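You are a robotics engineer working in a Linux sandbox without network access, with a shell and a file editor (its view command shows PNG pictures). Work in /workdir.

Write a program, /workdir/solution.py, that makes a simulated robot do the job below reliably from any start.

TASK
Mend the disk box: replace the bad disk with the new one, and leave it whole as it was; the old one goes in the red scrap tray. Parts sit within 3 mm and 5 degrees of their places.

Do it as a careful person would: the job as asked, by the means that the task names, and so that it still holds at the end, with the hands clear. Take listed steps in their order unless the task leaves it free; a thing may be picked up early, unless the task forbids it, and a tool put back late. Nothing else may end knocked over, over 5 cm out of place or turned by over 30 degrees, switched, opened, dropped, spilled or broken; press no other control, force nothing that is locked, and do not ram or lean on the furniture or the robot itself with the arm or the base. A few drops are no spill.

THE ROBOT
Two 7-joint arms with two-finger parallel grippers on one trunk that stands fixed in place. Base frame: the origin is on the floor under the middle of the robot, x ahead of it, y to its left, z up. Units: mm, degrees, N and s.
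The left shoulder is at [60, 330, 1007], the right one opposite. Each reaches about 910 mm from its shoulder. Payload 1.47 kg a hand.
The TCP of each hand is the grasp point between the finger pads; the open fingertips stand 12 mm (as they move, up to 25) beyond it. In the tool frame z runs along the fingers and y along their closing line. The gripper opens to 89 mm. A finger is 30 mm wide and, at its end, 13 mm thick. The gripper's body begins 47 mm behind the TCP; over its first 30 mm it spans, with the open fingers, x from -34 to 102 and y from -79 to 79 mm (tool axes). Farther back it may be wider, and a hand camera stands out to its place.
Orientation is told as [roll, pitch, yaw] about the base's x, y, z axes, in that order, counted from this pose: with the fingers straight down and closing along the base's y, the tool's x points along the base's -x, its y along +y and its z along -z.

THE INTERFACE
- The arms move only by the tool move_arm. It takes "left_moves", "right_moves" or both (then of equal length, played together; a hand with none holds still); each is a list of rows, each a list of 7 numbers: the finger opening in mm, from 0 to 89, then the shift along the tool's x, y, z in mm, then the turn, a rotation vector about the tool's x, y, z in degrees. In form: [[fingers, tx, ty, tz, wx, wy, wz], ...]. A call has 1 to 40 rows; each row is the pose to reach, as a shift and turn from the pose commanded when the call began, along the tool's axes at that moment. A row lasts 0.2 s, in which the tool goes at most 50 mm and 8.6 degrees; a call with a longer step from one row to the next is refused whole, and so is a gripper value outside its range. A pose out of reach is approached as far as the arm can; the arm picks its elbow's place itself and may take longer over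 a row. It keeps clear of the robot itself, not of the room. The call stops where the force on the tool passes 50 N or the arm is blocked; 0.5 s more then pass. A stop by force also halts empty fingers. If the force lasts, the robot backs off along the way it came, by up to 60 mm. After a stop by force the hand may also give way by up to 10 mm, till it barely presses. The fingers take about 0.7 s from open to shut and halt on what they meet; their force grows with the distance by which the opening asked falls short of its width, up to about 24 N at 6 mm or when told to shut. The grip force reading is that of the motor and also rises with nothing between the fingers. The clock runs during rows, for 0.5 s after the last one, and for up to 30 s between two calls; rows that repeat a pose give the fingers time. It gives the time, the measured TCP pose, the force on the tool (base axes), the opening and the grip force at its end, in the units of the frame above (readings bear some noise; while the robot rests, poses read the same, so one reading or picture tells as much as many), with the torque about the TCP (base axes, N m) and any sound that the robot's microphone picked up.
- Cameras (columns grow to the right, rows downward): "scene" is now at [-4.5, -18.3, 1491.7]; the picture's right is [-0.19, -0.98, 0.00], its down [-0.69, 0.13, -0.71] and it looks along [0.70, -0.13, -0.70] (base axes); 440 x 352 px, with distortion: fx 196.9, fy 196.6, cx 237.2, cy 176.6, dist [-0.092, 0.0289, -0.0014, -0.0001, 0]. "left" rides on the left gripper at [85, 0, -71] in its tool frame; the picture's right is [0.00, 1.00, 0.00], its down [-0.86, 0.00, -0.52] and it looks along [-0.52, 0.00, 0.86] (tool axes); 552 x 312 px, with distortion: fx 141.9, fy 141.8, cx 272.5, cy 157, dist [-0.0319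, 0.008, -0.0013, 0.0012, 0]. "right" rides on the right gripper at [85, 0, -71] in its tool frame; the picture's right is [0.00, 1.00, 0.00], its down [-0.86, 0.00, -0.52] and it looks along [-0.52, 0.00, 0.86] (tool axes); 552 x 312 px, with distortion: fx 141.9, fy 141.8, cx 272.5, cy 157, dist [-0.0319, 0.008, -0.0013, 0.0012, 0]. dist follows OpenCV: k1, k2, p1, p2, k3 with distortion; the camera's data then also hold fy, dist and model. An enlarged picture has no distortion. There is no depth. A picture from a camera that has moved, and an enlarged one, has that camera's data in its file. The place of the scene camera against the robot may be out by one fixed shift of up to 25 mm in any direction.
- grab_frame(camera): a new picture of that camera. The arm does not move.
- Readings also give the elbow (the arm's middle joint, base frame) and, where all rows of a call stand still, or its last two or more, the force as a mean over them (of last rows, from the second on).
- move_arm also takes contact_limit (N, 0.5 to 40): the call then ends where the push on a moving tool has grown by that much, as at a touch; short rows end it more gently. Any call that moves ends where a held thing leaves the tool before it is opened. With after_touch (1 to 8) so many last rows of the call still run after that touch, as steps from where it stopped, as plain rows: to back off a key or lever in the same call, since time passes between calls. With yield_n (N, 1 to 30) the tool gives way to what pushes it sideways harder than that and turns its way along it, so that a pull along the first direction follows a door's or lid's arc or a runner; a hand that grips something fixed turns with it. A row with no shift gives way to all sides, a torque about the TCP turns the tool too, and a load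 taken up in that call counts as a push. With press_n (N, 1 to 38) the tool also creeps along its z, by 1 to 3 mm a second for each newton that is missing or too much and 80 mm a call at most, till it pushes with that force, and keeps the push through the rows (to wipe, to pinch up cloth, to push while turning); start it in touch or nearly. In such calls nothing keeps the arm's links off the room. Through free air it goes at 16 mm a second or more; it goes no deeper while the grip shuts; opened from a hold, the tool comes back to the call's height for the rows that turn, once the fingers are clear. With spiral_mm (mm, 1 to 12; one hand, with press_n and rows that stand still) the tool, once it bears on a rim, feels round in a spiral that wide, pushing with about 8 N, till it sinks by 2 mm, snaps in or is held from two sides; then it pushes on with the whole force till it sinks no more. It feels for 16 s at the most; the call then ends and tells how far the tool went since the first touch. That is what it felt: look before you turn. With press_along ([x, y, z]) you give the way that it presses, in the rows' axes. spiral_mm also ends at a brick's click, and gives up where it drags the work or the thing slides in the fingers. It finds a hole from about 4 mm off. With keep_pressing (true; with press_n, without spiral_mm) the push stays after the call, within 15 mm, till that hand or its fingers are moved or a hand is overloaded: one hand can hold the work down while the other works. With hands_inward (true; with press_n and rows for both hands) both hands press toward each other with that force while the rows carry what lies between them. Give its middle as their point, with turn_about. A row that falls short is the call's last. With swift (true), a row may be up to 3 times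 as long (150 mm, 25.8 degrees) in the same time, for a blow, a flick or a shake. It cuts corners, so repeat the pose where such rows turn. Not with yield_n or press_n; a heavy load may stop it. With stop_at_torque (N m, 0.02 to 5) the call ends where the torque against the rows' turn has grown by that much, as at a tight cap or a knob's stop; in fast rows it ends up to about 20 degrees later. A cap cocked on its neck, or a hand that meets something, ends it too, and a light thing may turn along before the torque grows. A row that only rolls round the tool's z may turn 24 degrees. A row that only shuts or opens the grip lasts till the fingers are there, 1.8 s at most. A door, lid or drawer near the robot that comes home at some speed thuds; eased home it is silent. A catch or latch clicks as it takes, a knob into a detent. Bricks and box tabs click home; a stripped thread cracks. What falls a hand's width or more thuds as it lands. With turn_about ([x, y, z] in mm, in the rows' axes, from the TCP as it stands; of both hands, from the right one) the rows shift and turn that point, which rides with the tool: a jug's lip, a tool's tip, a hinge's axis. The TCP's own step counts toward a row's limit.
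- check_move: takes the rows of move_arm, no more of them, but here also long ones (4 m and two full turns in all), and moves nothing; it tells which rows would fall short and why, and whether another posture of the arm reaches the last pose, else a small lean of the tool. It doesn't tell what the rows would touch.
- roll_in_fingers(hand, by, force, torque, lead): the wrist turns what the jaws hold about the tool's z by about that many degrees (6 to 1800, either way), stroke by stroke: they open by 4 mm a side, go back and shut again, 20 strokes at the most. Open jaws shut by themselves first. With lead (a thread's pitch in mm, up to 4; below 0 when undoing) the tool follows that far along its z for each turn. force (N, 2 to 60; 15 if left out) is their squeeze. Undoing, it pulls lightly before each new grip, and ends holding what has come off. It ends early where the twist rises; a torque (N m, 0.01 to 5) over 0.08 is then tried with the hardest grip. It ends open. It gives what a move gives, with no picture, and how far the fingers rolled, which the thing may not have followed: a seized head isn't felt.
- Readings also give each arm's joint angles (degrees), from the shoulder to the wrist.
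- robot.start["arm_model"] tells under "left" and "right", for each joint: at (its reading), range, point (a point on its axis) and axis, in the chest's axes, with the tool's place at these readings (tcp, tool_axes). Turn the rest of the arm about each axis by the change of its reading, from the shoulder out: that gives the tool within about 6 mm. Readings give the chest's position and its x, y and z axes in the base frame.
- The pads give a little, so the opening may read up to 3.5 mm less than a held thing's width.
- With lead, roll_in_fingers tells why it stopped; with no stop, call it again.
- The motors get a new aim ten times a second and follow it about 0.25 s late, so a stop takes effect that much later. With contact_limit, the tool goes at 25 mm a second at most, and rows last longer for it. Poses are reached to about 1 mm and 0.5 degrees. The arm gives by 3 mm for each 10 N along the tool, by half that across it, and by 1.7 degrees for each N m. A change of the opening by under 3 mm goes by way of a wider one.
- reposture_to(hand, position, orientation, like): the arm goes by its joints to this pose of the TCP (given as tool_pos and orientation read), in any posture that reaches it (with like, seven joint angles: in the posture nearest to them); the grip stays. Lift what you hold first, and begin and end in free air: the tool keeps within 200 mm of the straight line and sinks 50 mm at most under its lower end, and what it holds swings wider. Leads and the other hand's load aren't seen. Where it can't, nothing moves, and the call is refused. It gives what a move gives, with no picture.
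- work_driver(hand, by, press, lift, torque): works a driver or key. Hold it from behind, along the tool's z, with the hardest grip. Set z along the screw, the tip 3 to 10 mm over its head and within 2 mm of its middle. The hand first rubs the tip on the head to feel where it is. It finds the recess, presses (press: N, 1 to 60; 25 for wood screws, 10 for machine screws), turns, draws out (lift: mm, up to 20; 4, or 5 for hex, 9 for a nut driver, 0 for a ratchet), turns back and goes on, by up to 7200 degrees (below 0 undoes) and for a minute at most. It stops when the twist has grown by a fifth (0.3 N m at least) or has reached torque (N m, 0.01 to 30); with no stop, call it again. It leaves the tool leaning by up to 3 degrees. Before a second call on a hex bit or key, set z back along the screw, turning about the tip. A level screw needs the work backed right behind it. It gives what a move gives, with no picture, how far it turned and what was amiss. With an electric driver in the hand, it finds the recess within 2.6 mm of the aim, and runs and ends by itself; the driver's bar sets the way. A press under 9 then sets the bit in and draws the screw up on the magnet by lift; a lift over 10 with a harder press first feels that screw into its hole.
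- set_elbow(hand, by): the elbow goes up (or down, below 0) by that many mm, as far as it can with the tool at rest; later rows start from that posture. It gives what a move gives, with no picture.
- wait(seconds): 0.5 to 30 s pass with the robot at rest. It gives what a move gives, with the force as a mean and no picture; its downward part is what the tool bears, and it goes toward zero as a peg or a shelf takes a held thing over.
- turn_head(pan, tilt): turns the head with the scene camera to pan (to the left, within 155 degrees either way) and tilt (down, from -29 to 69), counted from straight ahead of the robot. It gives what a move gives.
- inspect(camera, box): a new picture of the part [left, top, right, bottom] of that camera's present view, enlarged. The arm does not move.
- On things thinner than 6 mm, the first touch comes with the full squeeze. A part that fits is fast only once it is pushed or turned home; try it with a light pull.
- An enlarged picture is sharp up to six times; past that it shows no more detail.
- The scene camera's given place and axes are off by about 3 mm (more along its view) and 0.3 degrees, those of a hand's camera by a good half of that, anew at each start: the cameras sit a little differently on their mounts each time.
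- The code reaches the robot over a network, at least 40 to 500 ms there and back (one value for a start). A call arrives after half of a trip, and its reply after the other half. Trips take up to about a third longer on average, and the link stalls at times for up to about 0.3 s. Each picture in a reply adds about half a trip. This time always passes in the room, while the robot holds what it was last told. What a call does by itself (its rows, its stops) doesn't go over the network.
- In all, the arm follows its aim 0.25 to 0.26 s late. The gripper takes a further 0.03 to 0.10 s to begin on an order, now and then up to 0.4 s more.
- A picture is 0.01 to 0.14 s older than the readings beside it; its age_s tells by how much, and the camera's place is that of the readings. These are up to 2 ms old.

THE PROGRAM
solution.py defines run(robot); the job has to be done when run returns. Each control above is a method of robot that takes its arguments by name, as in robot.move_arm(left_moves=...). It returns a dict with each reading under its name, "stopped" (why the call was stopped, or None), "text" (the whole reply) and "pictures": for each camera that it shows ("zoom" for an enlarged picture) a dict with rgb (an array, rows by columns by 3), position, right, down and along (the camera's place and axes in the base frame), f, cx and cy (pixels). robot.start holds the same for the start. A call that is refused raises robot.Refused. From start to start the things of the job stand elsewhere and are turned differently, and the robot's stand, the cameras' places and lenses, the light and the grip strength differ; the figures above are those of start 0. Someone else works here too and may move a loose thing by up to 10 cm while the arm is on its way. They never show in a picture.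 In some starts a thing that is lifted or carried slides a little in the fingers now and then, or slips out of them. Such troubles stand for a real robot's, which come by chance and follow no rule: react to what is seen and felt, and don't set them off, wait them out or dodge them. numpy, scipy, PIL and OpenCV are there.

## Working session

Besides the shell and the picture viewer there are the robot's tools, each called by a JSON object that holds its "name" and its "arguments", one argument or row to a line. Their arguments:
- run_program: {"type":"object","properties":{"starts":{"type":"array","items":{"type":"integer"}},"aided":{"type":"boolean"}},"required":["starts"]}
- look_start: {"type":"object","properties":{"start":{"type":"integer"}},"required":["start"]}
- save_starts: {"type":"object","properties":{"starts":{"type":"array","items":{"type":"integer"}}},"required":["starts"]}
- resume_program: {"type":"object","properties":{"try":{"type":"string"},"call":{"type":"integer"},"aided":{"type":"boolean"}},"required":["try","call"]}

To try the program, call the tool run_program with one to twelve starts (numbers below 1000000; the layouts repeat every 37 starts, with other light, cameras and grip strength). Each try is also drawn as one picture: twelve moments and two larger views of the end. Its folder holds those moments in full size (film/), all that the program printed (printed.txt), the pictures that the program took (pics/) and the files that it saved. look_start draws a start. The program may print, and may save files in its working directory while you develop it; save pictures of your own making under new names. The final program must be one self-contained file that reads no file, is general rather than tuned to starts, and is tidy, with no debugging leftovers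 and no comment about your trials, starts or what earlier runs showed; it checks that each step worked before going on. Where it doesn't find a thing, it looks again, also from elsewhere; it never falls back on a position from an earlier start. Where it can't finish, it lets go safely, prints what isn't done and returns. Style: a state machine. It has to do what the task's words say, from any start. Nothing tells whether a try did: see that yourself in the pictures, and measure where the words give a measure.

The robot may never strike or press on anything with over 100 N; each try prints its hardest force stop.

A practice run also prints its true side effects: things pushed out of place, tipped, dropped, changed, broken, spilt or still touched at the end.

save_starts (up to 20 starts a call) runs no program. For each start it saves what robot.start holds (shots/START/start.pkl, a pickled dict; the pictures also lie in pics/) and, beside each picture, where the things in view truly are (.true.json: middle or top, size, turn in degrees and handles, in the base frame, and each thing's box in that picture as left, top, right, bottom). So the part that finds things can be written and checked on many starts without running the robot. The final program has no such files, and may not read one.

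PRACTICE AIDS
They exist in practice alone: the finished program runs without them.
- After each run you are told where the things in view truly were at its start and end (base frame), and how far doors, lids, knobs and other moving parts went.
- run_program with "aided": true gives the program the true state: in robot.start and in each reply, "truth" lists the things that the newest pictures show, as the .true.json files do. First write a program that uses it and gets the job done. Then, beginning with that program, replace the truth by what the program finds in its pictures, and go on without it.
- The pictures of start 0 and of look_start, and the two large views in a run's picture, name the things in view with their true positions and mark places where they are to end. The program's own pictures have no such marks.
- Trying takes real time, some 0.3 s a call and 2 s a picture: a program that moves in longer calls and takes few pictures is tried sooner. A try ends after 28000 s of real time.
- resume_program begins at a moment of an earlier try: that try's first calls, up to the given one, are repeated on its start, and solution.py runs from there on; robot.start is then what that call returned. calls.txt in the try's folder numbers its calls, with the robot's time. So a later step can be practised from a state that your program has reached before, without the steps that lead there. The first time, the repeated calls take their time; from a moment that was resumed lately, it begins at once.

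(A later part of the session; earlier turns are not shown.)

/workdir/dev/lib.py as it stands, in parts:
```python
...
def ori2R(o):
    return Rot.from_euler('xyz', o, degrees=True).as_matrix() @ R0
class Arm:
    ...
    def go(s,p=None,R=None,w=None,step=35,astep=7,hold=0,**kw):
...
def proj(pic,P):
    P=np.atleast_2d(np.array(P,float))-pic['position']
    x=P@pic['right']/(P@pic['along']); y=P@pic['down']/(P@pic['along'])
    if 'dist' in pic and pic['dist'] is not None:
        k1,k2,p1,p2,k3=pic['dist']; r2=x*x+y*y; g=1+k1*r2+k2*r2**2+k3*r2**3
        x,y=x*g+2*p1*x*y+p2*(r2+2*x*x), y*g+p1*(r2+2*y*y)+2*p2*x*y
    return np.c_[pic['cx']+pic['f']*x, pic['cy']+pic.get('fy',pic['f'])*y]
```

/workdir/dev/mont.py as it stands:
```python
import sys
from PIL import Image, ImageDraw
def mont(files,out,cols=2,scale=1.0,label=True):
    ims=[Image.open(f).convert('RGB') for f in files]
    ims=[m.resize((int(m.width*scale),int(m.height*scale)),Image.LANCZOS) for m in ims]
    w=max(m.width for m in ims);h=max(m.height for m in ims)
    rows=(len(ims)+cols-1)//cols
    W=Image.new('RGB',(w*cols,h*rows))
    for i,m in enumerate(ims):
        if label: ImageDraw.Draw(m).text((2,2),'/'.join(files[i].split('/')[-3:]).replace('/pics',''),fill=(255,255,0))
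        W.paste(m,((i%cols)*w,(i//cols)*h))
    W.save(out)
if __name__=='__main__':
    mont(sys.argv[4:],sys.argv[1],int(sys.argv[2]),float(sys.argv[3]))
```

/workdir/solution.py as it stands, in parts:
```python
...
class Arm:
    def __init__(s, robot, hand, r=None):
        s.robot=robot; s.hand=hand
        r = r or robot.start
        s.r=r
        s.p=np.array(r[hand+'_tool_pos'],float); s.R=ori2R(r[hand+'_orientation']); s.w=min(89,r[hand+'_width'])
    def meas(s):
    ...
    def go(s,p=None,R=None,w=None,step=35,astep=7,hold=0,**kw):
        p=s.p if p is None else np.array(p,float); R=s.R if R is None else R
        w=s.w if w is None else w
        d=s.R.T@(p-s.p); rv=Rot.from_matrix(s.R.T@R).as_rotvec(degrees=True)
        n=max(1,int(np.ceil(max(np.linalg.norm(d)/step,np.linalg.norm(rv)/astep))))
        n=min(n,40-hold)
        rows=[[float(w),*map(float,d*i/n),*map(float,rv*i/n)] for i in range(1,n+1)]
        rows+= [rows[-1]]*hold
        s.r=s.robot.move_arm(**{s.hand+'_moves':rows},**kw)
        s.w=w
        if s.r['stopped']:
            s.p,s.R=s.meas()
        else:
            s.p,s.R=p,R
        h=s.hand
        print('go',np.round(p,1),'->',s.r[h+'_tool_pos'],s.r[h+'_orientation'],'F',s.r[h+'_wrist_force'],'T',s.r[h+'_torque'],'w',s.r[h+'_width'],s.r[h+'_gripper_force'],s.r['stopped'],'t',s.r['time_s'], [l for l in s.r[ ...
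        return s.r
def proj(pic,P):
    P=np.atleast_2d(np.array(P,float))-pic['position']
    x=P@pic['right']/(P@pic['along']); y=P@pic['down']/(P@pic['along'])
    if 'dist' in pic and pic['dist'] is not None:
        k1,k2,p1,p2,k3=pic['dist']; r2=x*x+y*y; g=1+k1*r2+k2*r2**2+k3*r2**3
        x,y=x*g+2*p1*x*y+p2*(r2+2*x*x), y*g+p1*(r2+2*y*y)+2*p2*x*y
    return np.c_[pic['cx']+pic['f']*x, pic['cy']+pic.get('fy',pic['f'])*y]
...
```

View /workdir/pics/m.png

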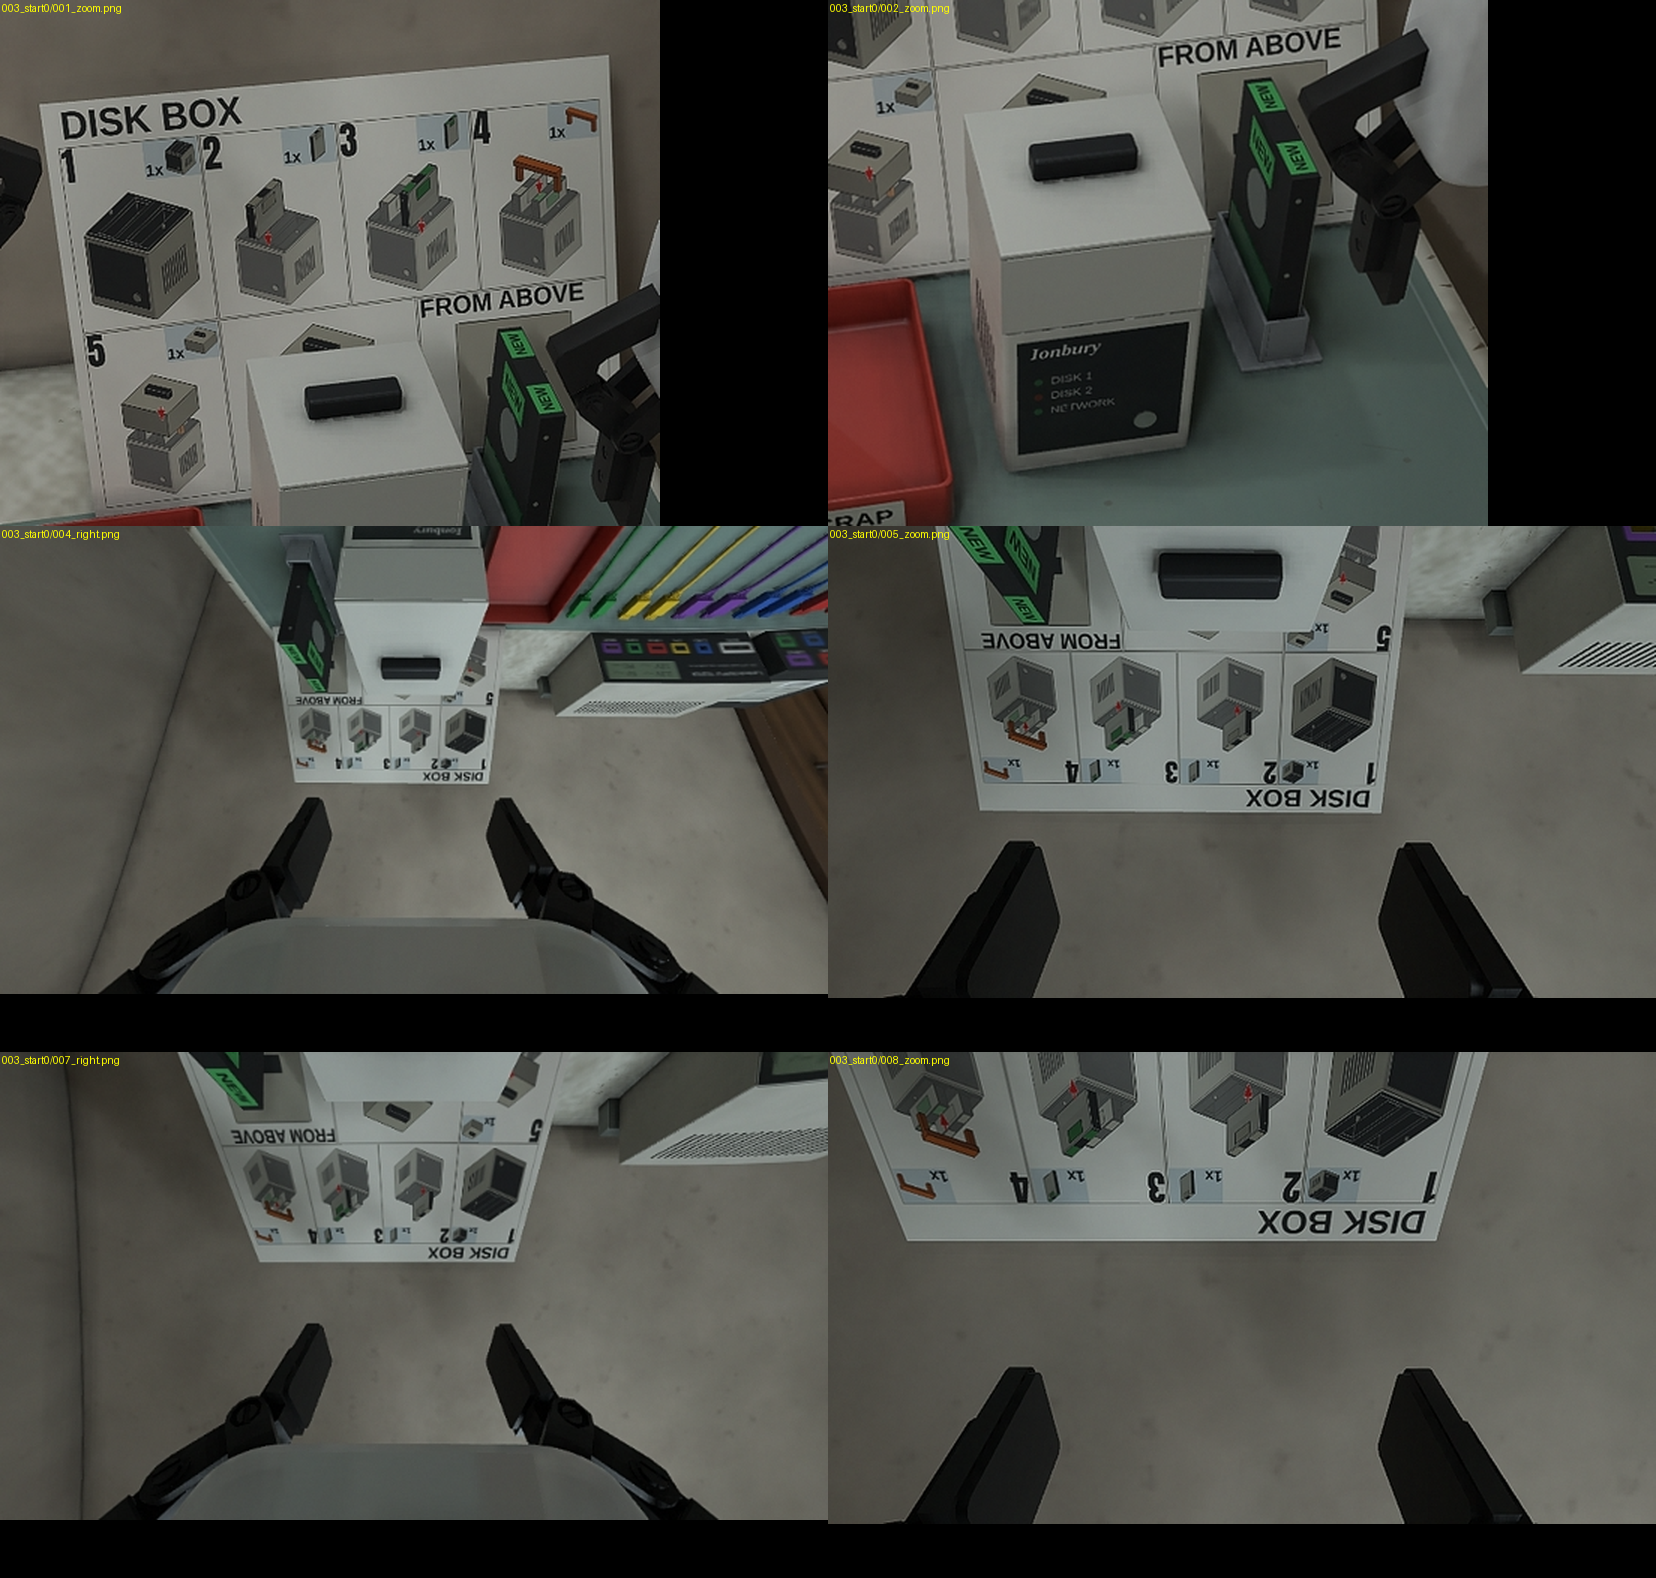

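```bash
cd /workdir; cat dev/lib.py > solution.py; cat >> solution.py <<'EOF'
def zoom(robot,cam,pic,P,hw):
    u,v=proj(pic,P)[0]
    H,W=pic['rgb'].shape[:2]
    hh=hw*H/W
    return robot.inspect(camera=cam,box=[int(max(0,u-hw)),int(max(0,v-hh)),int(min(W,u+hw)),int(min(H,v+hh))])
def run(robot):
    A=Arm(robot,'right')
    r=A.go([740,-220,1080],ori2R([0,-20,0]))
    pic=robot.grab_frame(camera='right')['pictures']['right']
    zoom(robot,'right',pic,[900,-180,940],50)
    zoom(robot,'right',pic,[900,-290,940],50)
    r=A.go([800,-220,1030],ori2R([0,0,0]))
    pic=robot.grab_frame(camera='right')['pictures']['right']
    zoom(robot,'right',pic,[880,-220,830],110)
    r=A.go([675,-220,1030],ori2R([0,0,0]))
    pic=robot.grab_frame(camera='right')['pictures']['right']
    r=A.go([560,-220,1000],ori2R([0,0,0]))
    pic=robot.grab_frame(camera='right')['pictures']['right']
    zoom(robot,'right',pic,[610,-180,800],60)
    zoom(robot,'right',pic,[675,-315,800],70)
EOF
```

```text
(no output)
```

{"name": "run_program", "arguments": {
  "starts": [0]
}}

```text
start 0: the program ran to its end; ended at 10 s after 13 calls; force stops 0; side effects: none; picture: runs/004_start0/film.png
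truly, at the start (base frame, mm): new disk middle [725.0, -315.0, 818.0], turned -90.0 degrees; disk box lid middle [675.0, -180.0, 897.0], turned -90.0 degrees; scrap tray top [665.0, -22.0, 744.0], turned -90.0 degrees; green lead middle [625.0, 108.0, 743.0]; red scrap tray middle [665.0, -22.0, 760.0], turned -90.0 degrees; yellow lead middle [625.0, 200.0, 743.0]; green plug middle [748.0, 88.0, 747.0], turned -90.0 degrees; green plug middle [748.0, 128.0, 747.0], turned -90.0 degrees; disk box middle [675.0, -180.0, 806.0], turned -90.0 degrees; yellow plug middle [748.0, 178.0, 747.0], turned -90.0 degrees; purple lead middle [625.0, 294.0, 743.0]; yellow plug middle [748.0, 222.0, 747.0], turned -90.0 degrees
truly, at the end (base frame, mm): new disk middle [725.0, -315.0, 818.0], turned -90.0 degrees; disk box lid middle [675.0, -180.0, 897.0], turned -90.0 degrees; scrap tray top [665.0, -22.0, 744.0], turned -90.0 degrees; disk box middle [675.0, -180.0, 806.0], turned -90.0 degrees; red scrap tray middle [665.0, -22.0, 760.0], turned -90.0 degrees; green lead middle [625.0, 108.0, 743.0]; leaflet middle [889.0, -220.0, 873.0], turned -90.0 degrees; yellow lead middle [625.0, 200.0, 743.0]; green plug middle [748.0, 88.0, 747.0], turned -90.0 degrees; green plug middle [748.0, 128.0, 747.0], turned -90.0 degrees; yellow plug middle [748.0, 178.0, 747.0], turned -90.0 degrees; purple lead middle [625.0, 294.0, 743.0]; yellow plug middle [748.0, 222.0, 747.0], turned -90.0 degrees
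go [ 740. -220. 1080.] -> [741.1, -219.1, 1081.1] [-0.1, -19.8, 0.2] F [0.2, 0.2, -0.9] T [-0.03, -0.01, 0.0] w 88.9 0.1 None t 3.0 ["right joints allow a turn about the tool's z of: [330.0, -20.0]"]
go [ 800. -220. 1030.] -> [763.0, -220.2, 1062.4] [0.1, -12.8, -0.2] F [0.1, -0.3, -0.7] T [0.02, 0.0, 0.02] w 88.9 0.1 None t 4.6 ['right hand out of reach, approached as far as the arm can: row 2 (row 2: joint 1 at its end (1 is at the shoulder); short by 24.0 mm and 6.0 degrees)', "right joints allow a turn about the tool's z of: [330.0, -10.0]"]
go [ 675. -220. 1030.] -> [639.5, -220.4, 1034.2] [0.0, -12.8, -0.3] F [0.2, 0.3, 0.2] T [0.0, -0.05, 0.03] w 88.9 0.0 None t 7.3 ["right joints allow a turn about the tool's z of: [340.0, -40.0]"]
go [ 560. -220. 1000.] -> [534.2, -219.4, 979.5] [0.0, -13.0, -0.3] F [0.0, -0.1, 0.3] T [-0.02, -0.04, 0.02] w 88.9 0.1 None t 8.9 ["right joints allow a turn about the tool's z of: [330.0, -50.0]"]
```

```bash
cd /workdir; python3 -c "
from PIL import Image
import glob
fs=sorted(glob.glob('runs/004_start0/pics/*.png'))[3:]
print(fs)
W=Image.new('RGB',(552*3,315*3))
for i,f in enumerate(fs):
    m=Image.open(f).rotate(180)
    W.paste(m,((i%3)*552,(i//3)*315))
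W.save('pics/m.png')
"
```

```text
['runs/004_start0/pics/002_right.png', 'runs/004_start0/pics/003_zoom.png', 'runs/004_start0/pics/004_zoom.png', 'runs/004_start0/pics/006_right.png', 'runs/004_start0/pics/007_zoom.png', 'runs/004_start0/pics/010_right.png', 'runs/004_start0/pics/012_right.png', 'runs/004_start0/pics/013_zoom.png', 'runs/004_start0/pics/014_zoom.png']
```

View /workdir/pics/m.png

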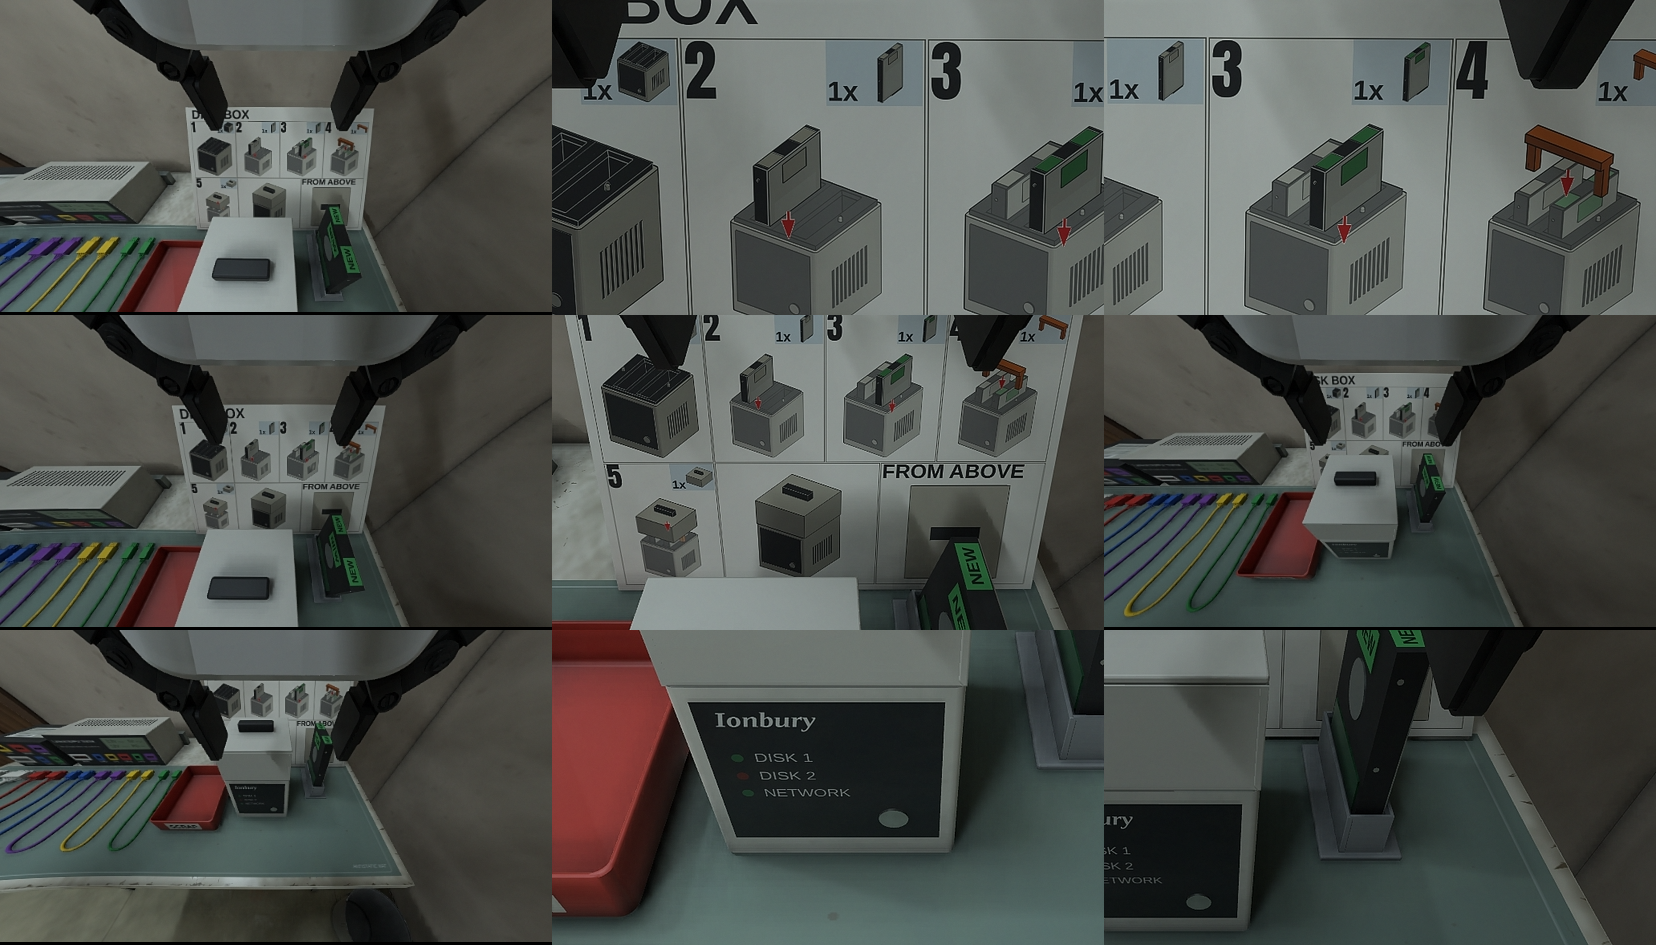

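```bash
cd /workdir; cat > dev/kin.py <<'EOF'
import numpy as np, pickle, sys
sys.path.insert(0,'/workdir/dev')
from lib import *
from scipy.optimize import least_squares
def fk(m,q):
    R=np.eye(3); t=np.zeros(3)
    pts=[]
    for a,p,d in zip(m['axis'],m['point'],np.array(q)-m['at']):
        a=np.array(a);p=np.array(p)
        pts.append(R@p+t)
        Q=Rot.from_rotvec(a/np.linalg.norm(a)*np.radians(d)).as_matrix()
        t=t+R@(p-Q@p); R=R@Q
    return R@np.array(m['tcp'])+t+[0,0,1007], R@np.array(m['tool_axes']).T, np.array(pts)+[0,0,1007]
def ik(m,p,R,q0,w=0.01):
    rg=np.array(m['range'])
    def f(q):
        P,Q,_=fk(m,q)
        return np.r_[P-p, 5*Rot.from_matrix(R.T@Q).as_rotvec(degrees=True), w*(q-q0)]
    s=least_squares(f,np.clip(q0,rg[:,0]+1,rg[:,1]-1),bounds=(rg[:,0],rg[:,1]))
    return s.x, np.linalg.norm(s.fun[:6])
if __name__=='__main__':
    st=pickle.load(open('/workdir/shots/0/start.pkl','rb'))
    m=st['arm_model']['right']
    print(fk(m,[77.8, -17.8, -55.4, 124.4, -56.5, 33.0, -121.9])[0])
    np.set_printoptions(suppress=True,precision=1)
    for p in [[675,-180,900],[675,-180,1050],[725,-315,880],[775,-415,880],[775,-415,1060],[665,-22,880],[665,28,880],[500,-300,800],[560,-180,1000],[450,-280,1100]]:
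        for yaw in [0,-90,90]:
            q,e=ik(m,np.array(p,float),ori2R([0,0,yaw]),np.array([10,20,0,100,0,80,-170-yaw if yaw<=0 else 100.]))
            print(p,yaw,q,round(e,1),fk(m,q)[2][3])
EOF
python3 dev/kin.py; python3 -c "
import pickle
for s in range(12):
    st=pickle.load(open(f'shots/{s}/start.pkl','rb'))
    print(st['right_joint angles'],st['left_joint angles'],{c:(p['f'],p['rgb'].shape) for c,p in st['pictures'].items()})
"
```

```text
[ 599.71457521 -180.26055175 1081.13356968]
[675, -180, 900] 0 [  13.2   35.4    0.6   78.6   -0.4   66.  -166.1] 0.0 [ 266.8 -280.7 1215.5]
[675, -180, 900] -90 [ 13.2  35.4   0.6  78.6  -0.4  66.  -76.1] 0.0 [ 266.7 -280.7 1215.5]
[675, -180, 900] 90 [ 13.2  35.4   0.6  78.6  -0.4  66.  103.9] 0.0 [ 266.9 -280.6 1215.4]
[675, -180, 1050] 0 [  13.4   36.4    0.5   52.3   -0.3   91.3 -166.2] 0.0 [ 270.2 -279.3 1211.6]
[675, -180, 1050] -90 [ 13.4  36.4   0.5  52.3  -0.3  91.3 -76.1] 0.0 [ 270.2 -279.3 1211.7]
[675, -180, 1050] 90 [ 13.4  36.5   0.5  52.2  -0.3  91.3 103.9] 0.0 [ 270.4 -279.2 1211.5]
[725, -315, 880] 0 [  -4.9   44.6   10.    67.2   -7.5   68.8 -175. ] 0.0 [ 302.6 -341.7 1179.2]
[725, -315, 880] -90 [  1.9  44.2  -1.   67.3   0.7  68.5 -89.1] 0.0 [ 301.9 -322.8 1180.4]
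[725, -315, 880] 90 [ 1.9 44.3 -1.  67.2  0.7 68.5 90.9] 0.0 [ 302.  -322.8 1180.2]
[775, -415, 880] 0 [ -18.9   78.    83.1   23.8  -79.    97.4 -175. ] 5.9 [ 349.4 -373.9 1061.5]
[775, -415, 880] -90 [ -6.8  69.3   0.3  23.   -0.3  87.1 -96.7] 4.5 [ 350.7 -364.5 1061.5]
[775, -415, 880] 90 [-6.8 69.3  0.3 23.  -0.3 87.1 83.3] 4.6 [ 350.7 -364.5 1061.5]
[775, -415, 1060] 0 [ -19.3   62.6   79.3   23.   -70.5  105.  -175. ] 46.9 [ 326.8 -368.5 1133.4]
[775, -415, 1060] -90 [ -6.9  54.7   0.4  22.9  -0.3  96.3 -96.7] 45.7 [ 327.6 -361.8 1133.6]
[775, -415, 1060] 90 [-6.9 54.7  0.4 22.9 -0.3 96.3 83.3] 45.8 [ 327.6 -361.8 1133.6]
[665, -22, 880] 0 [  26.1   48.2    1.5   60.5   -1.2   71.3 -152.5] 0.0 [ 287.  -217.1 1163.1]
[665, -22, 880] -90 [ 26.1  48.2   1.5  60.5  -1.2  71.3 -62.5] 0.0 [ 287.  -217.1 1163.2]
[665, -22, 880] 90 [ 26.1  48.3   1.5  60.4  -1.2  71.4 117.5] 0.0 [ 287.1 -217.  1162.9]
[665, 28, 880] 0 [  30.2   57.7    1.    43.8   -0.8   78.5 -149.1] 0.0 [ 297.9 -190.4 1119.1]
[665, 28, 880] -90 [ 30.2  57.7   1.   43.8  -0.9  78.5 -59.1] 0.0 [ 297.8 -190.4 1119.2]
[665, 28, 880] 90 [ 30.2  57.8   1.   43.7  -0.8  78.6 120.9] 0.0 [ 298.  -190.3 1118.8]
[500, -300, 800] 0 [  -0.6   10.9    4.5  134.6   -1.5   34.6 -175. ] 0.0 [ 166.9 -327.  1284.9]
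[500, -300, 800] -90 [  6.2  10.9  -2.2 134.6   0.7  34.6 -86.6] 0.0 [ 166.4 -320.5 1284.9]
[500, -300, 800] 90 [  6.2  10.9  -2.2 134.5   0.7  34.6  93.4] 0.0 [ 166.5 -320.5 1284.9]
[560, -180, 1000] 0 [  14.     8.9    2.9  100.6   -0.5   70.5 -163. ] 0.0 [ 153.7 -303.8 1288.4]
[560, -180, 1000] -90 [ 14.    8.9   2.9 100.7  -0.5  70.5 -72.9] 0.0 [ 153.6 -303.8 1288.4]
[560, -180, 1000] 90 [ 14.    8.9   2.9 100.6  -0.5  70.5 107. ] 0.0 [ 153.8 -303.8 1288.4]
[450, -280, 1100] 0 [   9.   -16.2   -1.4  111.8   -0.4   84.4 -172.3] 0.0 [  29.2 -336.1 1303.1]
[450, -280, 1100] -90 [  9.  -16.2  -1.4 111.8  -0.4  84.4 -82.3] 0.0 [  29.2 -336.1 1303.1]
[450, -280, 1100] 90 [  9.  -16.2  -1.4 111.8  -0.4  84.4  97.7] 0.0 [  29.3 -336.1 1303.1]
[74.2, -44.0, -39.2, 119.2, -26.2, 96.8, -139.5] [37.4, 15.6, -11.9, 73.9, 3.2, 90.8, -154.1] {'scene': (196.9, (352, 440, 3)), 'right': (141.9, (312, 552, 3)), 'left': (141.9, (312, 552, 3))}
[-56.8, -42.6, 34.0, 122.4, 22.3, 94.6, 151.5] [22.5, 8.3, 17.5, 82.5, -2.5, 89.6, -140.2] {'scene': (266.0, (352, 440, 3)), 'right': (141.9, (312, 552, 3)), 'left': (141.9, (312, 552, 3))}
[65.4, -43.2, -24.1, 116.0, -16.7, 104.0, -136.9] [40.4, -0.7, 4.0, 89.0, 0.0, 91.7, -135.5] {'scene': (232.5, (352, 440, 3)), 'right': (141.9, (312, 552, 3)), 'left': (141.9, (312, 552, 3))}
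[71.7, -49.2, -34.3, 114.5, -26.6, 107.4, -140.7] [37.6, -7.9, 3.5, 109.7, 0.5, 78.2, -139.1] {'scene': (198.2, (352, 440, 3)), 'right': (141.9, (312, 552, 3)), 'left': (141.9, (312, 552, 3))}
[74.4, -53.2, -36.9, 121.2, -29.6, 103.7, -137.5] [8.2, 8.2, 24.5, 82.8, -3.4, 89.7, -147.5] {'scene': (197.0, (352, 440, 3)), 'right': (141.9, (312, 552, 3)), 'left': (141.9, (312, 552, 3))}
[57.9, -44.9, -38.6, 126.2, -26.1, 91.6, -152.4] [37.2, -5.6, 4.9, 101.6, 0.5, 84.0, -138.0] {'scene': (234.4, (352, 440, 3)), 'right': (141.9, (312, 552, 3)), 'left': (141.9, (312, 552, 3))}
[-56.9, -38.2, 37.1, 123.3, 21.9, 88.9, 153.3] [23.1, 7.4, 15.5, 80.1, -2.0, 92.8, -141.7] {'scene': (208.4, (352, 440, 3)), 'right': (141.9, (312, 552, 3)), 'left': (141.9, (312, 552, 3))}
[73.8, -48.3, -35.8, 114.9, -27.0, 105.6, -139.7] [44.8, -11.0, 4.4, 94.8, 0.8, 96.2, -130.8] {'scene': (201.0, (352, 440, 3)), 'right': (141.9, (312, 552, 3)), 'left': (141.9, (312, 552, 3))}
[-58.0, -7.9, 38.2, 101.8, 4.9, 84.5, 159.5] [37.5, -7.0, 4.0, 105.9, 0.5, 81.0, -138.6] {'scene': (205.6, (352, 440, 3)), 'right': (141.9, (312, 552, 3)), 'left': (141.9, (312, 552, 3))}
[-61.5, -24.0, 42.4, 115.7, 16.1, 82.8, 156.3] [29.3, 8.1, 10.5, 87.1, -1.5, 85.0, -140.2] {'scene': (213.7, (352, 440, 3)), 'right': (141.9, (312, 552, 3)), 'left': (141.9, (312, 552, 3))}
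[65.7, -51.1, -34.2, 123.6, -26.4, 100.8, -142.7] [30.6, 9.1, 10.1, 88.5, -1.6, 82.6, -139.2] {'scene': (223.9, (352, 440, 3)), 'right': (141.9, (312, 552, 3)), 'left': (141.9, (312, 552, 3))}
[64.6, -43.0, -23.9, 116.5, -16.5, 103.4, -137.2] [33.2, -14.7, 13.0, 102.6, 3.3, 91.7, -134.0] {'scene': (241.0, (352, 440, 3)), 'right': (141.9, (312, 552, 3)), 'left': (141.9, (312, 552, 3))}
```

```bash
cd /workdir; cat > dev/lib.py <<'EOF'
import numpy as np, cv2
from scipy.spatial.transform import Rotation as Rot
R0 = np.diag([-1.0, 1.0, -1.0])
def ori2R(o):
    return Rot.from_euler('xyz', o, degrees=True).as_matrix() @ R0
class Arm:
    def __init__(s, robot, hand, r=None):
        s.robot=robot; s.hand=hand
        s.r = r or robot.start
        s.w=min(89,s.r[hand+'_width']) if s.r[hand+'_gripper_force']<3 else 0
    @property
    def p(s): return np.array(s.r[s.hand+'_tool_pos'],float)
    @property
    def R(s): return ori2R(s.r[s.hand+'_orientation'])
    def log(s,tag):
        h=s.hand
        print(tag,'->',s.r[h+'_tool_pos'],s.r[h+'_orientation'],'F',s.r[h+'_wrist_force'],'T',s.r[h+'_torque'],'w',s.r[h+'_width'],s.r[h+'_gripper_force'],'j',[int(j) for j in s.r[h+'_joint angles']],s.r['stopped'],'t',s.r['time_s'], [l for l in s.r['text'].split('\n') if not l.startswith(('left_','right_','chest','head','time_s','right joints','left joints'))])
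    def go(s,p=None,R=None,w=None,step=35,astep=7,hold=0,**kw):
        p=s.p if p is None else np.array(p,float); R=s.R if R is None else R
        w=s.w if w is None else w
        d=s.R.T@(p-s.p); rv=Rot.from_matrix(s.R.T@R).as_rotvec(degrees=True)
        n=max(1,int(np.ceil(max(np.linalg.norm(d)/step,np.linalg.norm(rv)/astep))))
        n=min(n,40-hold)
        rows=[[float(w),*map(float,d*i/n),*map(float,rv*i/n)] for i in range(1,n+1)]
        rows+= [rows[-1]]*hold
        s.r=s.robot.move_arm(**{s.hand+'_moves':rows},**kw)
        s.w=w
        s.log('go %s'%np.round(p,1))
        return s.r
    def by(s,d,**kw): return s.go(s.p+d,**kw)
    def grip(s,w): return s.go(w=w,hold=3)
    def repost(s,p,o,like):
        s.r=s.robot.reposture_to(hand=s.hand,position=list(map(float,p)),orientation=list(map(float,o)),like=like); s.log('repost')
def proj(pic,P):
    P=np.atleast_2d(np.array(P,float))-pic['position']
    x=P@pic['right']/(P@pic['along']); y=P@pic['down']/(P@pic['along'])
    if 'dist' in pic and pic['dist'] is not None:
        k1,k2,p1,p2,k3=pic['dist']; r2=x*x+y*y; g=1+k1*r2+k2*r2**2+k3*r2**3
        x,y=x*g+2*p1*x*y+p2*(r2+2*x*x), y*g+p1*(r2+2*y*y)+2*p2*x*y
    return np.c_[pic['cx']+pic['f']*x, pic['cy']+pic.get('fy',pic['f'])*y]
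def zoom(robot,cam,pic,P,hw):
    u,v=proj(pic,P)[0]
    H,W=pic['rgb'].shape[:2]
    hh=hw*H/W
    return robot.inspect(camera=cam,box=[int(max(0,u-hw)),int(max(0,v-hh)),int(min(W,u+hw)),int(min(H,v+hh))])['pictures']['zoom']
def shot(robot,cam,P=None,hw=100):
    pic=robot.grab_frame(camera=cam)['pictures'][cam]
    if P is not None: return zoom(robot,cam,pic,P,hw)
    return pic
def tr(robot):
    r=robot.grab_frame(camera='scene')
    for t in r.get('truth',[]):
        if 'lead' in t['name'] or 'plug' in t['name'] or 'tray' in t['name']: continue
        print('   ',{k:v for k,v in t.items() if k!='box'})
    return r['pictures']['scene']
EOF
cat dev/lib.py > solution.py; cat >> solution.py <<'EOF'
def run(robot):
    L=Arm(robot,'left'); A=Arm(robot,'right')
    L.go([400,400,1100])
    A.repost([560,-180,1080],[0,0,0],[14,10,0,100,0,80,-163])
    A.go([675,-180,1020],ori2R([0,0,0]))
    shot(robot,'right',[675,-180,920],120)
    A.go([675,-180,1020],ori2R([0,0,-90]))
    shot(robot,'right',[675,-180,920],120)
    A.go([675,-180,938],ori2R([0,0,-90]),w=50)
    A.go([675,-180,938],ori2R([0,0,-90]),w=50)
    shot(robot,'right')
    A.grip(0)
    shot(robot,'right')
    for i in range(4): A.by([0,0,3],hold=2)
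    A.by([0,0,80],step=15,hold=2)
    s=tr(robot)
    zoom(robot,'scene',s,[675,-180,900],45)
    A.go([520,-330,1030])
    A.go([520,-330,830])
    A.by([0,0,-30],contact_limit=5,step=3)
    A.grip(50)
    A.by([0,0,200])
    s=tr(robot)
    zoom(robot,'scene',s,[675,-180,880],37)
    A.go([675,-180,1020],ori2R([0,0,-90]),w=89)
    shot(robot,'right',[675,-180,880],120)
    A.go([675,-180,1020],ori2R([0,0,0]),w=89)
    shot(robot,'right',[675,-180,880],120)
    A.go([740,-180,980],ori2R([0,0,0]),w=89)
    shot(robot,'right',[675,-180,880],120)
    tr(robot)
EOF
```

```text
(no output)
```

{"name": "run_program", "arguments": {
  "starts": [0],
  "aided": true
}}

```text
start 0: the program ran to its end; ended at 42 s after 37 calls; force stops 0; side effects: none; picture: runs/005_start0/film.png
truly, at the start (base frame, mm): new disk middle [725.0, -315.0, 818.0], turned -90.0 degrees; disk box lid middle [675.0, -180.0, 897.0], turned -90.0 degrees; scrap tray top [665.0, -22.0, 744.0], turned -90.0 degrees; green lead middle [625.0, 108.0, 743.0]; red scrap tray middle [665.0, -22.0, 760.0], turned -90.0 degrees; yellow lead middle [625.0, 200.0, 743.0]; green plug middle [748.0, 88.0, 747.0], turned -90.0 degrees; green plug middle [748.0, 128.0, 747.0], turned -90.0 degrees; disk box middle [675.0, -180.0, 806.0], turned -90.0 degrees; yellow plug middle [748.0, 178.0, 747.0], turned -90.0 degrees; purple lead middle [625.0, 294.0, 743.0]; yellow plug middle [748.0, 222.0, 747.0], turned -90.0 degrees
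truly, at the end (base frame, mm): good disk middle [675.0, -156.0, 826.0], turned -90.0 degrees; new disk middle [725.0, -315.0, 818.0], turned -90.0 degrees; orange clamp bar middle [675.0, -180.0, 889.0], turned -90.0 degrees; disk box lid middle [521.0, -331.0, 778.0], turned -90.0 degrees; bad disk middle [675.0, -204.0, 826.0], turned -90.0 degrees; scrap tray top [665.0, -22.0, 744.0], turned -90.0 degrees; disk box middle [675.0, -180.0, 806.0], turned -90.0 degrees; leaflet middle [889.0, -220.0, 873.0], turned -90.0 degrees; red scrap tray middle [665.0, -22.0, 760.0], turned -90.0 degrees; green plug middle [748.0, 88.0, 747.0], turned -90.0 degrees; green plug middle [748.0, 128.0, 747.0], turned -90.0 degrees; green lead middle [625.0, 108.0, 743.0]; yellow plug middle [748.0, 178.0, 747.0], turned -90.0 degrees; purple lead middle [625.0, 294.0, 743.0]
': [725.0, -315.0, 818.0], 'size': [20.0, 102.0, 147.0], 'yaw': -90.0, 'tilt': 0, 'foot_top_z': [745.0, 892.0]}
    {'name': 'orange clamp bar', 'centre': [675.0, -180.0, 889.0], 'size': [104.0, 22.0, 48.0], 'yaw': -90.0, 'tilt': 0, 'foot_top_z': [865.0, 913.0]}
    {'name': 'disk box lid', 'centre': [521.0, -331.0, 778.0], 'size': [117.0, 128.0, 76.0], 'yaw': -90.0, 'tilt': 0, 'foot_top_z': [740.0, 815.0]}
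    {'name': 'bad disk', 'centre': [675.0, -204.0, 826.0], 'size': [20.0, 102.0, 147.0], 'yaw': -90.0, 'tilt': 0, 'foot_top_z': [752.0, 899.0]}
    {'name': 'disk box', 'centre': [675.0, -180.0, 806.0], 'size': [116.0, 129.0, 132.0], 'yaw': -90.0, 'tilt': 0, 'foot_top_z': [740.0, 872.0]}
    {'name': 'leaflet', 'centre': [889.0, -220.0, 873.0], 'size': [420.0, 193.0, 265.0], 'yaw': -90.0, 'tilt': 0, 'foot_top_z': [740.0, 1005.0]}
go [ 675. -180. 1020.] -> [673.7, -178.8, 1018.6] [-0.2, 0.0, -90.0] F [-0.3, 0.4, -0.4] T [-0.02, 0.01, 0.02] w 88.7 0.1 j [15, 34, -2, 60, 1, 85, -76] None t 35.5 []
go [ 675. -180. 1020.] -> [676.2, -181.0, 1019.4] [-0.1, -0.1, 0.1] F [-0.2, -0.2, 0.9] T [-0.02, 0.01, 0.03] w 88.7 0.0 j [6, 35, 12, 60, -7, 85, -163] None t 39.2 []
go [ 740. -180.  980.] -> [727.1, -180.0, 985.8] [0.0, 0.1, -0.1] F [-0.6, -0.4, 0.1] T [-0.01, 0.03, -0.02] w 88.7 0.1 j [10, 58, 9, 25, -8, 96, -165] None t 41.1 ['right hand out of reach, approached as far as the arm can: row 3 (row 3: the arm is stretched; short by 14.0 mm and 0.0 degrees)']
    {'name': 'good disk', 'centre': [675.0, -156.0, 826.0], 'size': [20.0, 102.0, 147.0], 'yaw': -90.0, 'tilt': 0, 'foot_top_z': [752.0, 899.0]}
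    {'name': 'new disk', 'centre': [725.0, -315.0, 818.0], 'size': [20.0, 102.0, 147.0], 'yaw': -90.0, 'tilt': 0, 'foot_top_z': [745.0, 892.0]}
    {'name': 'orange clamp bar', 'centre': [675.0, -180.0, 889.0], 'size': [104.0, 22.0, 48.0], 'yaw': -90.0, 'tilt': 0, 'foot_top_z': [865.0, 913.0]}
    {'name': 'disk box lid', 'centre': [521.0, -331.0, 778.0], 'size': [117.0, 128.0, 76.0], 'yaw': -90.0, 'tilt': 0, 'foot_top_z': [740.0, 815.0]}
    {'name': 'bad disk', 'centre': [675.0, -204.0, 826.0], 'size': [20.0, 102.0, 147.0], 'yaw': -90.0, 'tilt': 0, 'foot_top_z': [752.0, 899.0]}
    {'name': 'disk box', 'centre': [675.0, -180.0, 806.0], 'size': [116.0, 129.0, 132.0], 'yaw': -90.0, 'tilt': 0, 'foot_top_z': [740.0, 872.0]}
    {'name': 'leaflet', 'centre': [889.0, -220.0, 873.0], 'size': [420.0, 193.0, 265.0], 'yaw': -90.0, 'tilt': 0, 'foot_top_z': [740.0, 1005.0]}
```

```bash
cd /workdir; grep -v "'name'" runs/005_start0/printed.txt | cut -c1-230; ls runs/005_start0/pics/*.png | xargs -n1 basename | tr '\n' ' '; python3 dev/mont.py pics/m.png 3 1.1 $(ls runs/005_start0/pics/*zoom.png) $(ls runs/005_start0/pics/*right.png | sed -n '4,5p')
```

```text
go [ 400.  400. 1100.] -> [401.2, 401.1, 1100.0] [-0.1, 0.0, -0.1] F [0.4, -0.4, -0.8] T [0.02, 0.0, 0.0] w 88.8 0.0 j [33, -31, -32, 118, -16, 88, -175] None t 3.0 []
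repost -> [560.2, -179.7, 1080.1] [0.0, -0.1, -0.1] F [0.3, 0.5, 0.3] T [-0.03, 0.03, 0.03] w 88.9 0.0 j [8, 9, 9, 87, -1, 83, -162] None t 5.0 []
go [ 675. -180. 1020.] -> [674.2, -179.7, 1020.2] [0.1, 0.0, -0.1] F [0.4, 0.3, 0.7] T [0.0, 0.01, 0.01] w 88.9 0.0 j [8, 34, 8, 60, -4, 85, -164] None t 7.2 []
go [ 675. -180. 1020.] -> [675.0, -180.7, 1019.1] [-0.1, -0.2, -89.7] F [-0.3, -0.6, 0.1] T [0.01, -0.02, -0.01] w 88.9 0.1 j [16, 34, -4, 60, 2, 85, -77] None t 11.6 []
go [ 675. -180.  938.] -> [675.8, -179.8, 941.4] [0.4, 0.1, -90.2] F [0.2, -0.7, 4.6] T [-0.07, 0.15, 0.0] w 50.3 0.6 j [18, 33, -6, 74, 3, 71, -78] None t 13.2 []
go [ 675. -180.  938.] -> [676.3, -179.6, 941.5] [0.0, 0.1, -89.9] F [-0.9, 0.2, 9.4] T [-0.15, 0.12, -0.1] w 50.3 0.6 j [18, 34, -6, 73, 3, 72, -78] None t 14.1 []
go [ 676.3 -179.6  941.5] -> [675.1, -179.1, 943.9] [-0.1, 0.0, -89.9] F [-4.6, -0.7, 12.9] T [-0.2, -0.02, -0.02] w 18.0 23.9 j [18, 34, -6, 73, 3, 72, -78] None t 16.5 []
go [ 675.1 -179.1  946.9] -> [675.1, -179.1, 943.9] [-0.1, 0.1, -90.0] F [-4.5, 0.1, 7.4] T [-0.09, -0.08, -0.05] w 18.0 23.7 j [18, 34, -6, 73, 3, 72, -78] None t 17.9 []
go [ 675.1 -179.1  946.9] -> [675.1, -179.1, 943.9] [-0.1, 0.1, -90.0] F [-1.3, 1.2, 4.5] T [-0.11, -0.19, -0.06] w 18.0 23.8 j [18, 34, -6, 73, 3, 72, -78] None t 19.1 []
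go [ 675.1 -179.1  946.9] -> [675.1, -179.2, 943.9] [-0.1, 0.1, -90.0] F [-0.4, 3.2, -0.2] T [-0.1, -0.28, -0.05] w 18.0 24.1 j [18, 34, -6, 73, 3, 72, -78] None t 20.4 []
go [ 675.1 -179.2  946.9] -> [675.2, -179.2, 944.0] [-0.2, 0.1, -89.9] F [1.2, 3.9, -2.9] T [-0.03, -0.34, -0.02] w 18.0 24.1 j [18, 34, -6, 73, 3, 72, -78] None t 21.6 []
go [ 675.2 -179.2 1024. ] -> [675.3, -179.3, 1026.4] [-0.4, 0.1, -90.0] F [-0.1, 0.5, -2.1] T [0.01, 0.02, 0.03] w 18.0 23.6 j [16, 35, -5, 57, 3, 87, -77] None t 23.8 ['heard: pop']
go [ 520. -330. 1030.] -> [519.1, -331.1, 1031.1] [-0.4, 0.1, -90.0] F [0.1, -0.3, -1.7] T [0.04, 0.0, -0.01] w 18.0 23.3 j [10, -3, -10, 110, 0, 73, -89] None t 26.4 []
go [ 520. -330.  830.] -> [521.2, -330.4, 828.7] [-0.3, 0.1, -89.9] F [0.8, -0.4, -1.5] T [0.0, 0.02, -0.01] w 18.0 24.0 j [9, 10, -9, 128, 2, 41, -92] None t 28.2 []
go [ 521.2 -330.4  798.7] -> [520.9, -329.8, 824.7] [-0.2, 0.1, -90.0] F [-1.1, -0.1, 0.1] T [0.09, -0.05, 0.02] w 18.0 23.8 j [9, 11, -9, 129, 2, 40, -92] stopped in row 4 (right hand): the force on the tool changed by as much as
go [ 520.9 -329.8  824.7] -> [521.0, -329.8, 824.7] [-0.2, 0.1, -90.0] F [-0.4, -0.3, -0.3] T [-0.01, 0.0, -0.01] w 50.6 0.2 j [9, 11, -9, 129, 2, 40, -92] None t 31.3 []
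go [ 521.  -329.8 1024.7] -> [521.3, -330.0, 1025.6] [-0.1, 0.1, -90.0] F [0.7, 0.3, 0.0] T [0.04, 0.04, 0.0] w 50.6 0.0 j [9, -3, -8, 110, 0, 72, -89] None t 33.1 []
go [ 675. -180. 1020.] -> [673.7, -178.8, 1018.6] [-0.2, 0.0, -90.0] F [-0.3, 0.4, -0.4] T [-0.02, 0.01, 0.02] w 88.7 0.1 j [15, 34, -2, 60, 1, 85, -76] None t 35.5 []
go [ 675. -180. 1020.] -> [676.2, -181.0, 1019.4] [-0.1, -0.1, 0.1] F [-0.2, -0.2, 0.9] T [-0.02, 0.01, 0.03] w 88.7 0.0 j [6, 35, 12, 60, -7, 85, -163] None t 39.2 []
go [ 740. -180.  980.] -> [727.1, -180.0, 985.8] [0.0, 0.1, -0.1] F [-0.6, -0.4, 0.1] T [-0.01, 0.03, -0.02] w 88.7 0.1 j [10, 58, 9, 25, -8, 96, -165] None t 41.1 ['right hand out of reach, approached as far as the arm can: row 3
000_left.png 000_right.png 000_scene.png 005_right.png 006_zoom.png 009_right.png 010_zoom.png 013_right.png 015_right.png 023_scene.png 024_zoom.png 031_scene.png 032_zoom.png 034_right.png 035_zoom.png 038_right.png 039_zoom.png 041_right.png 042_zoom.png 043_scene.png 
```

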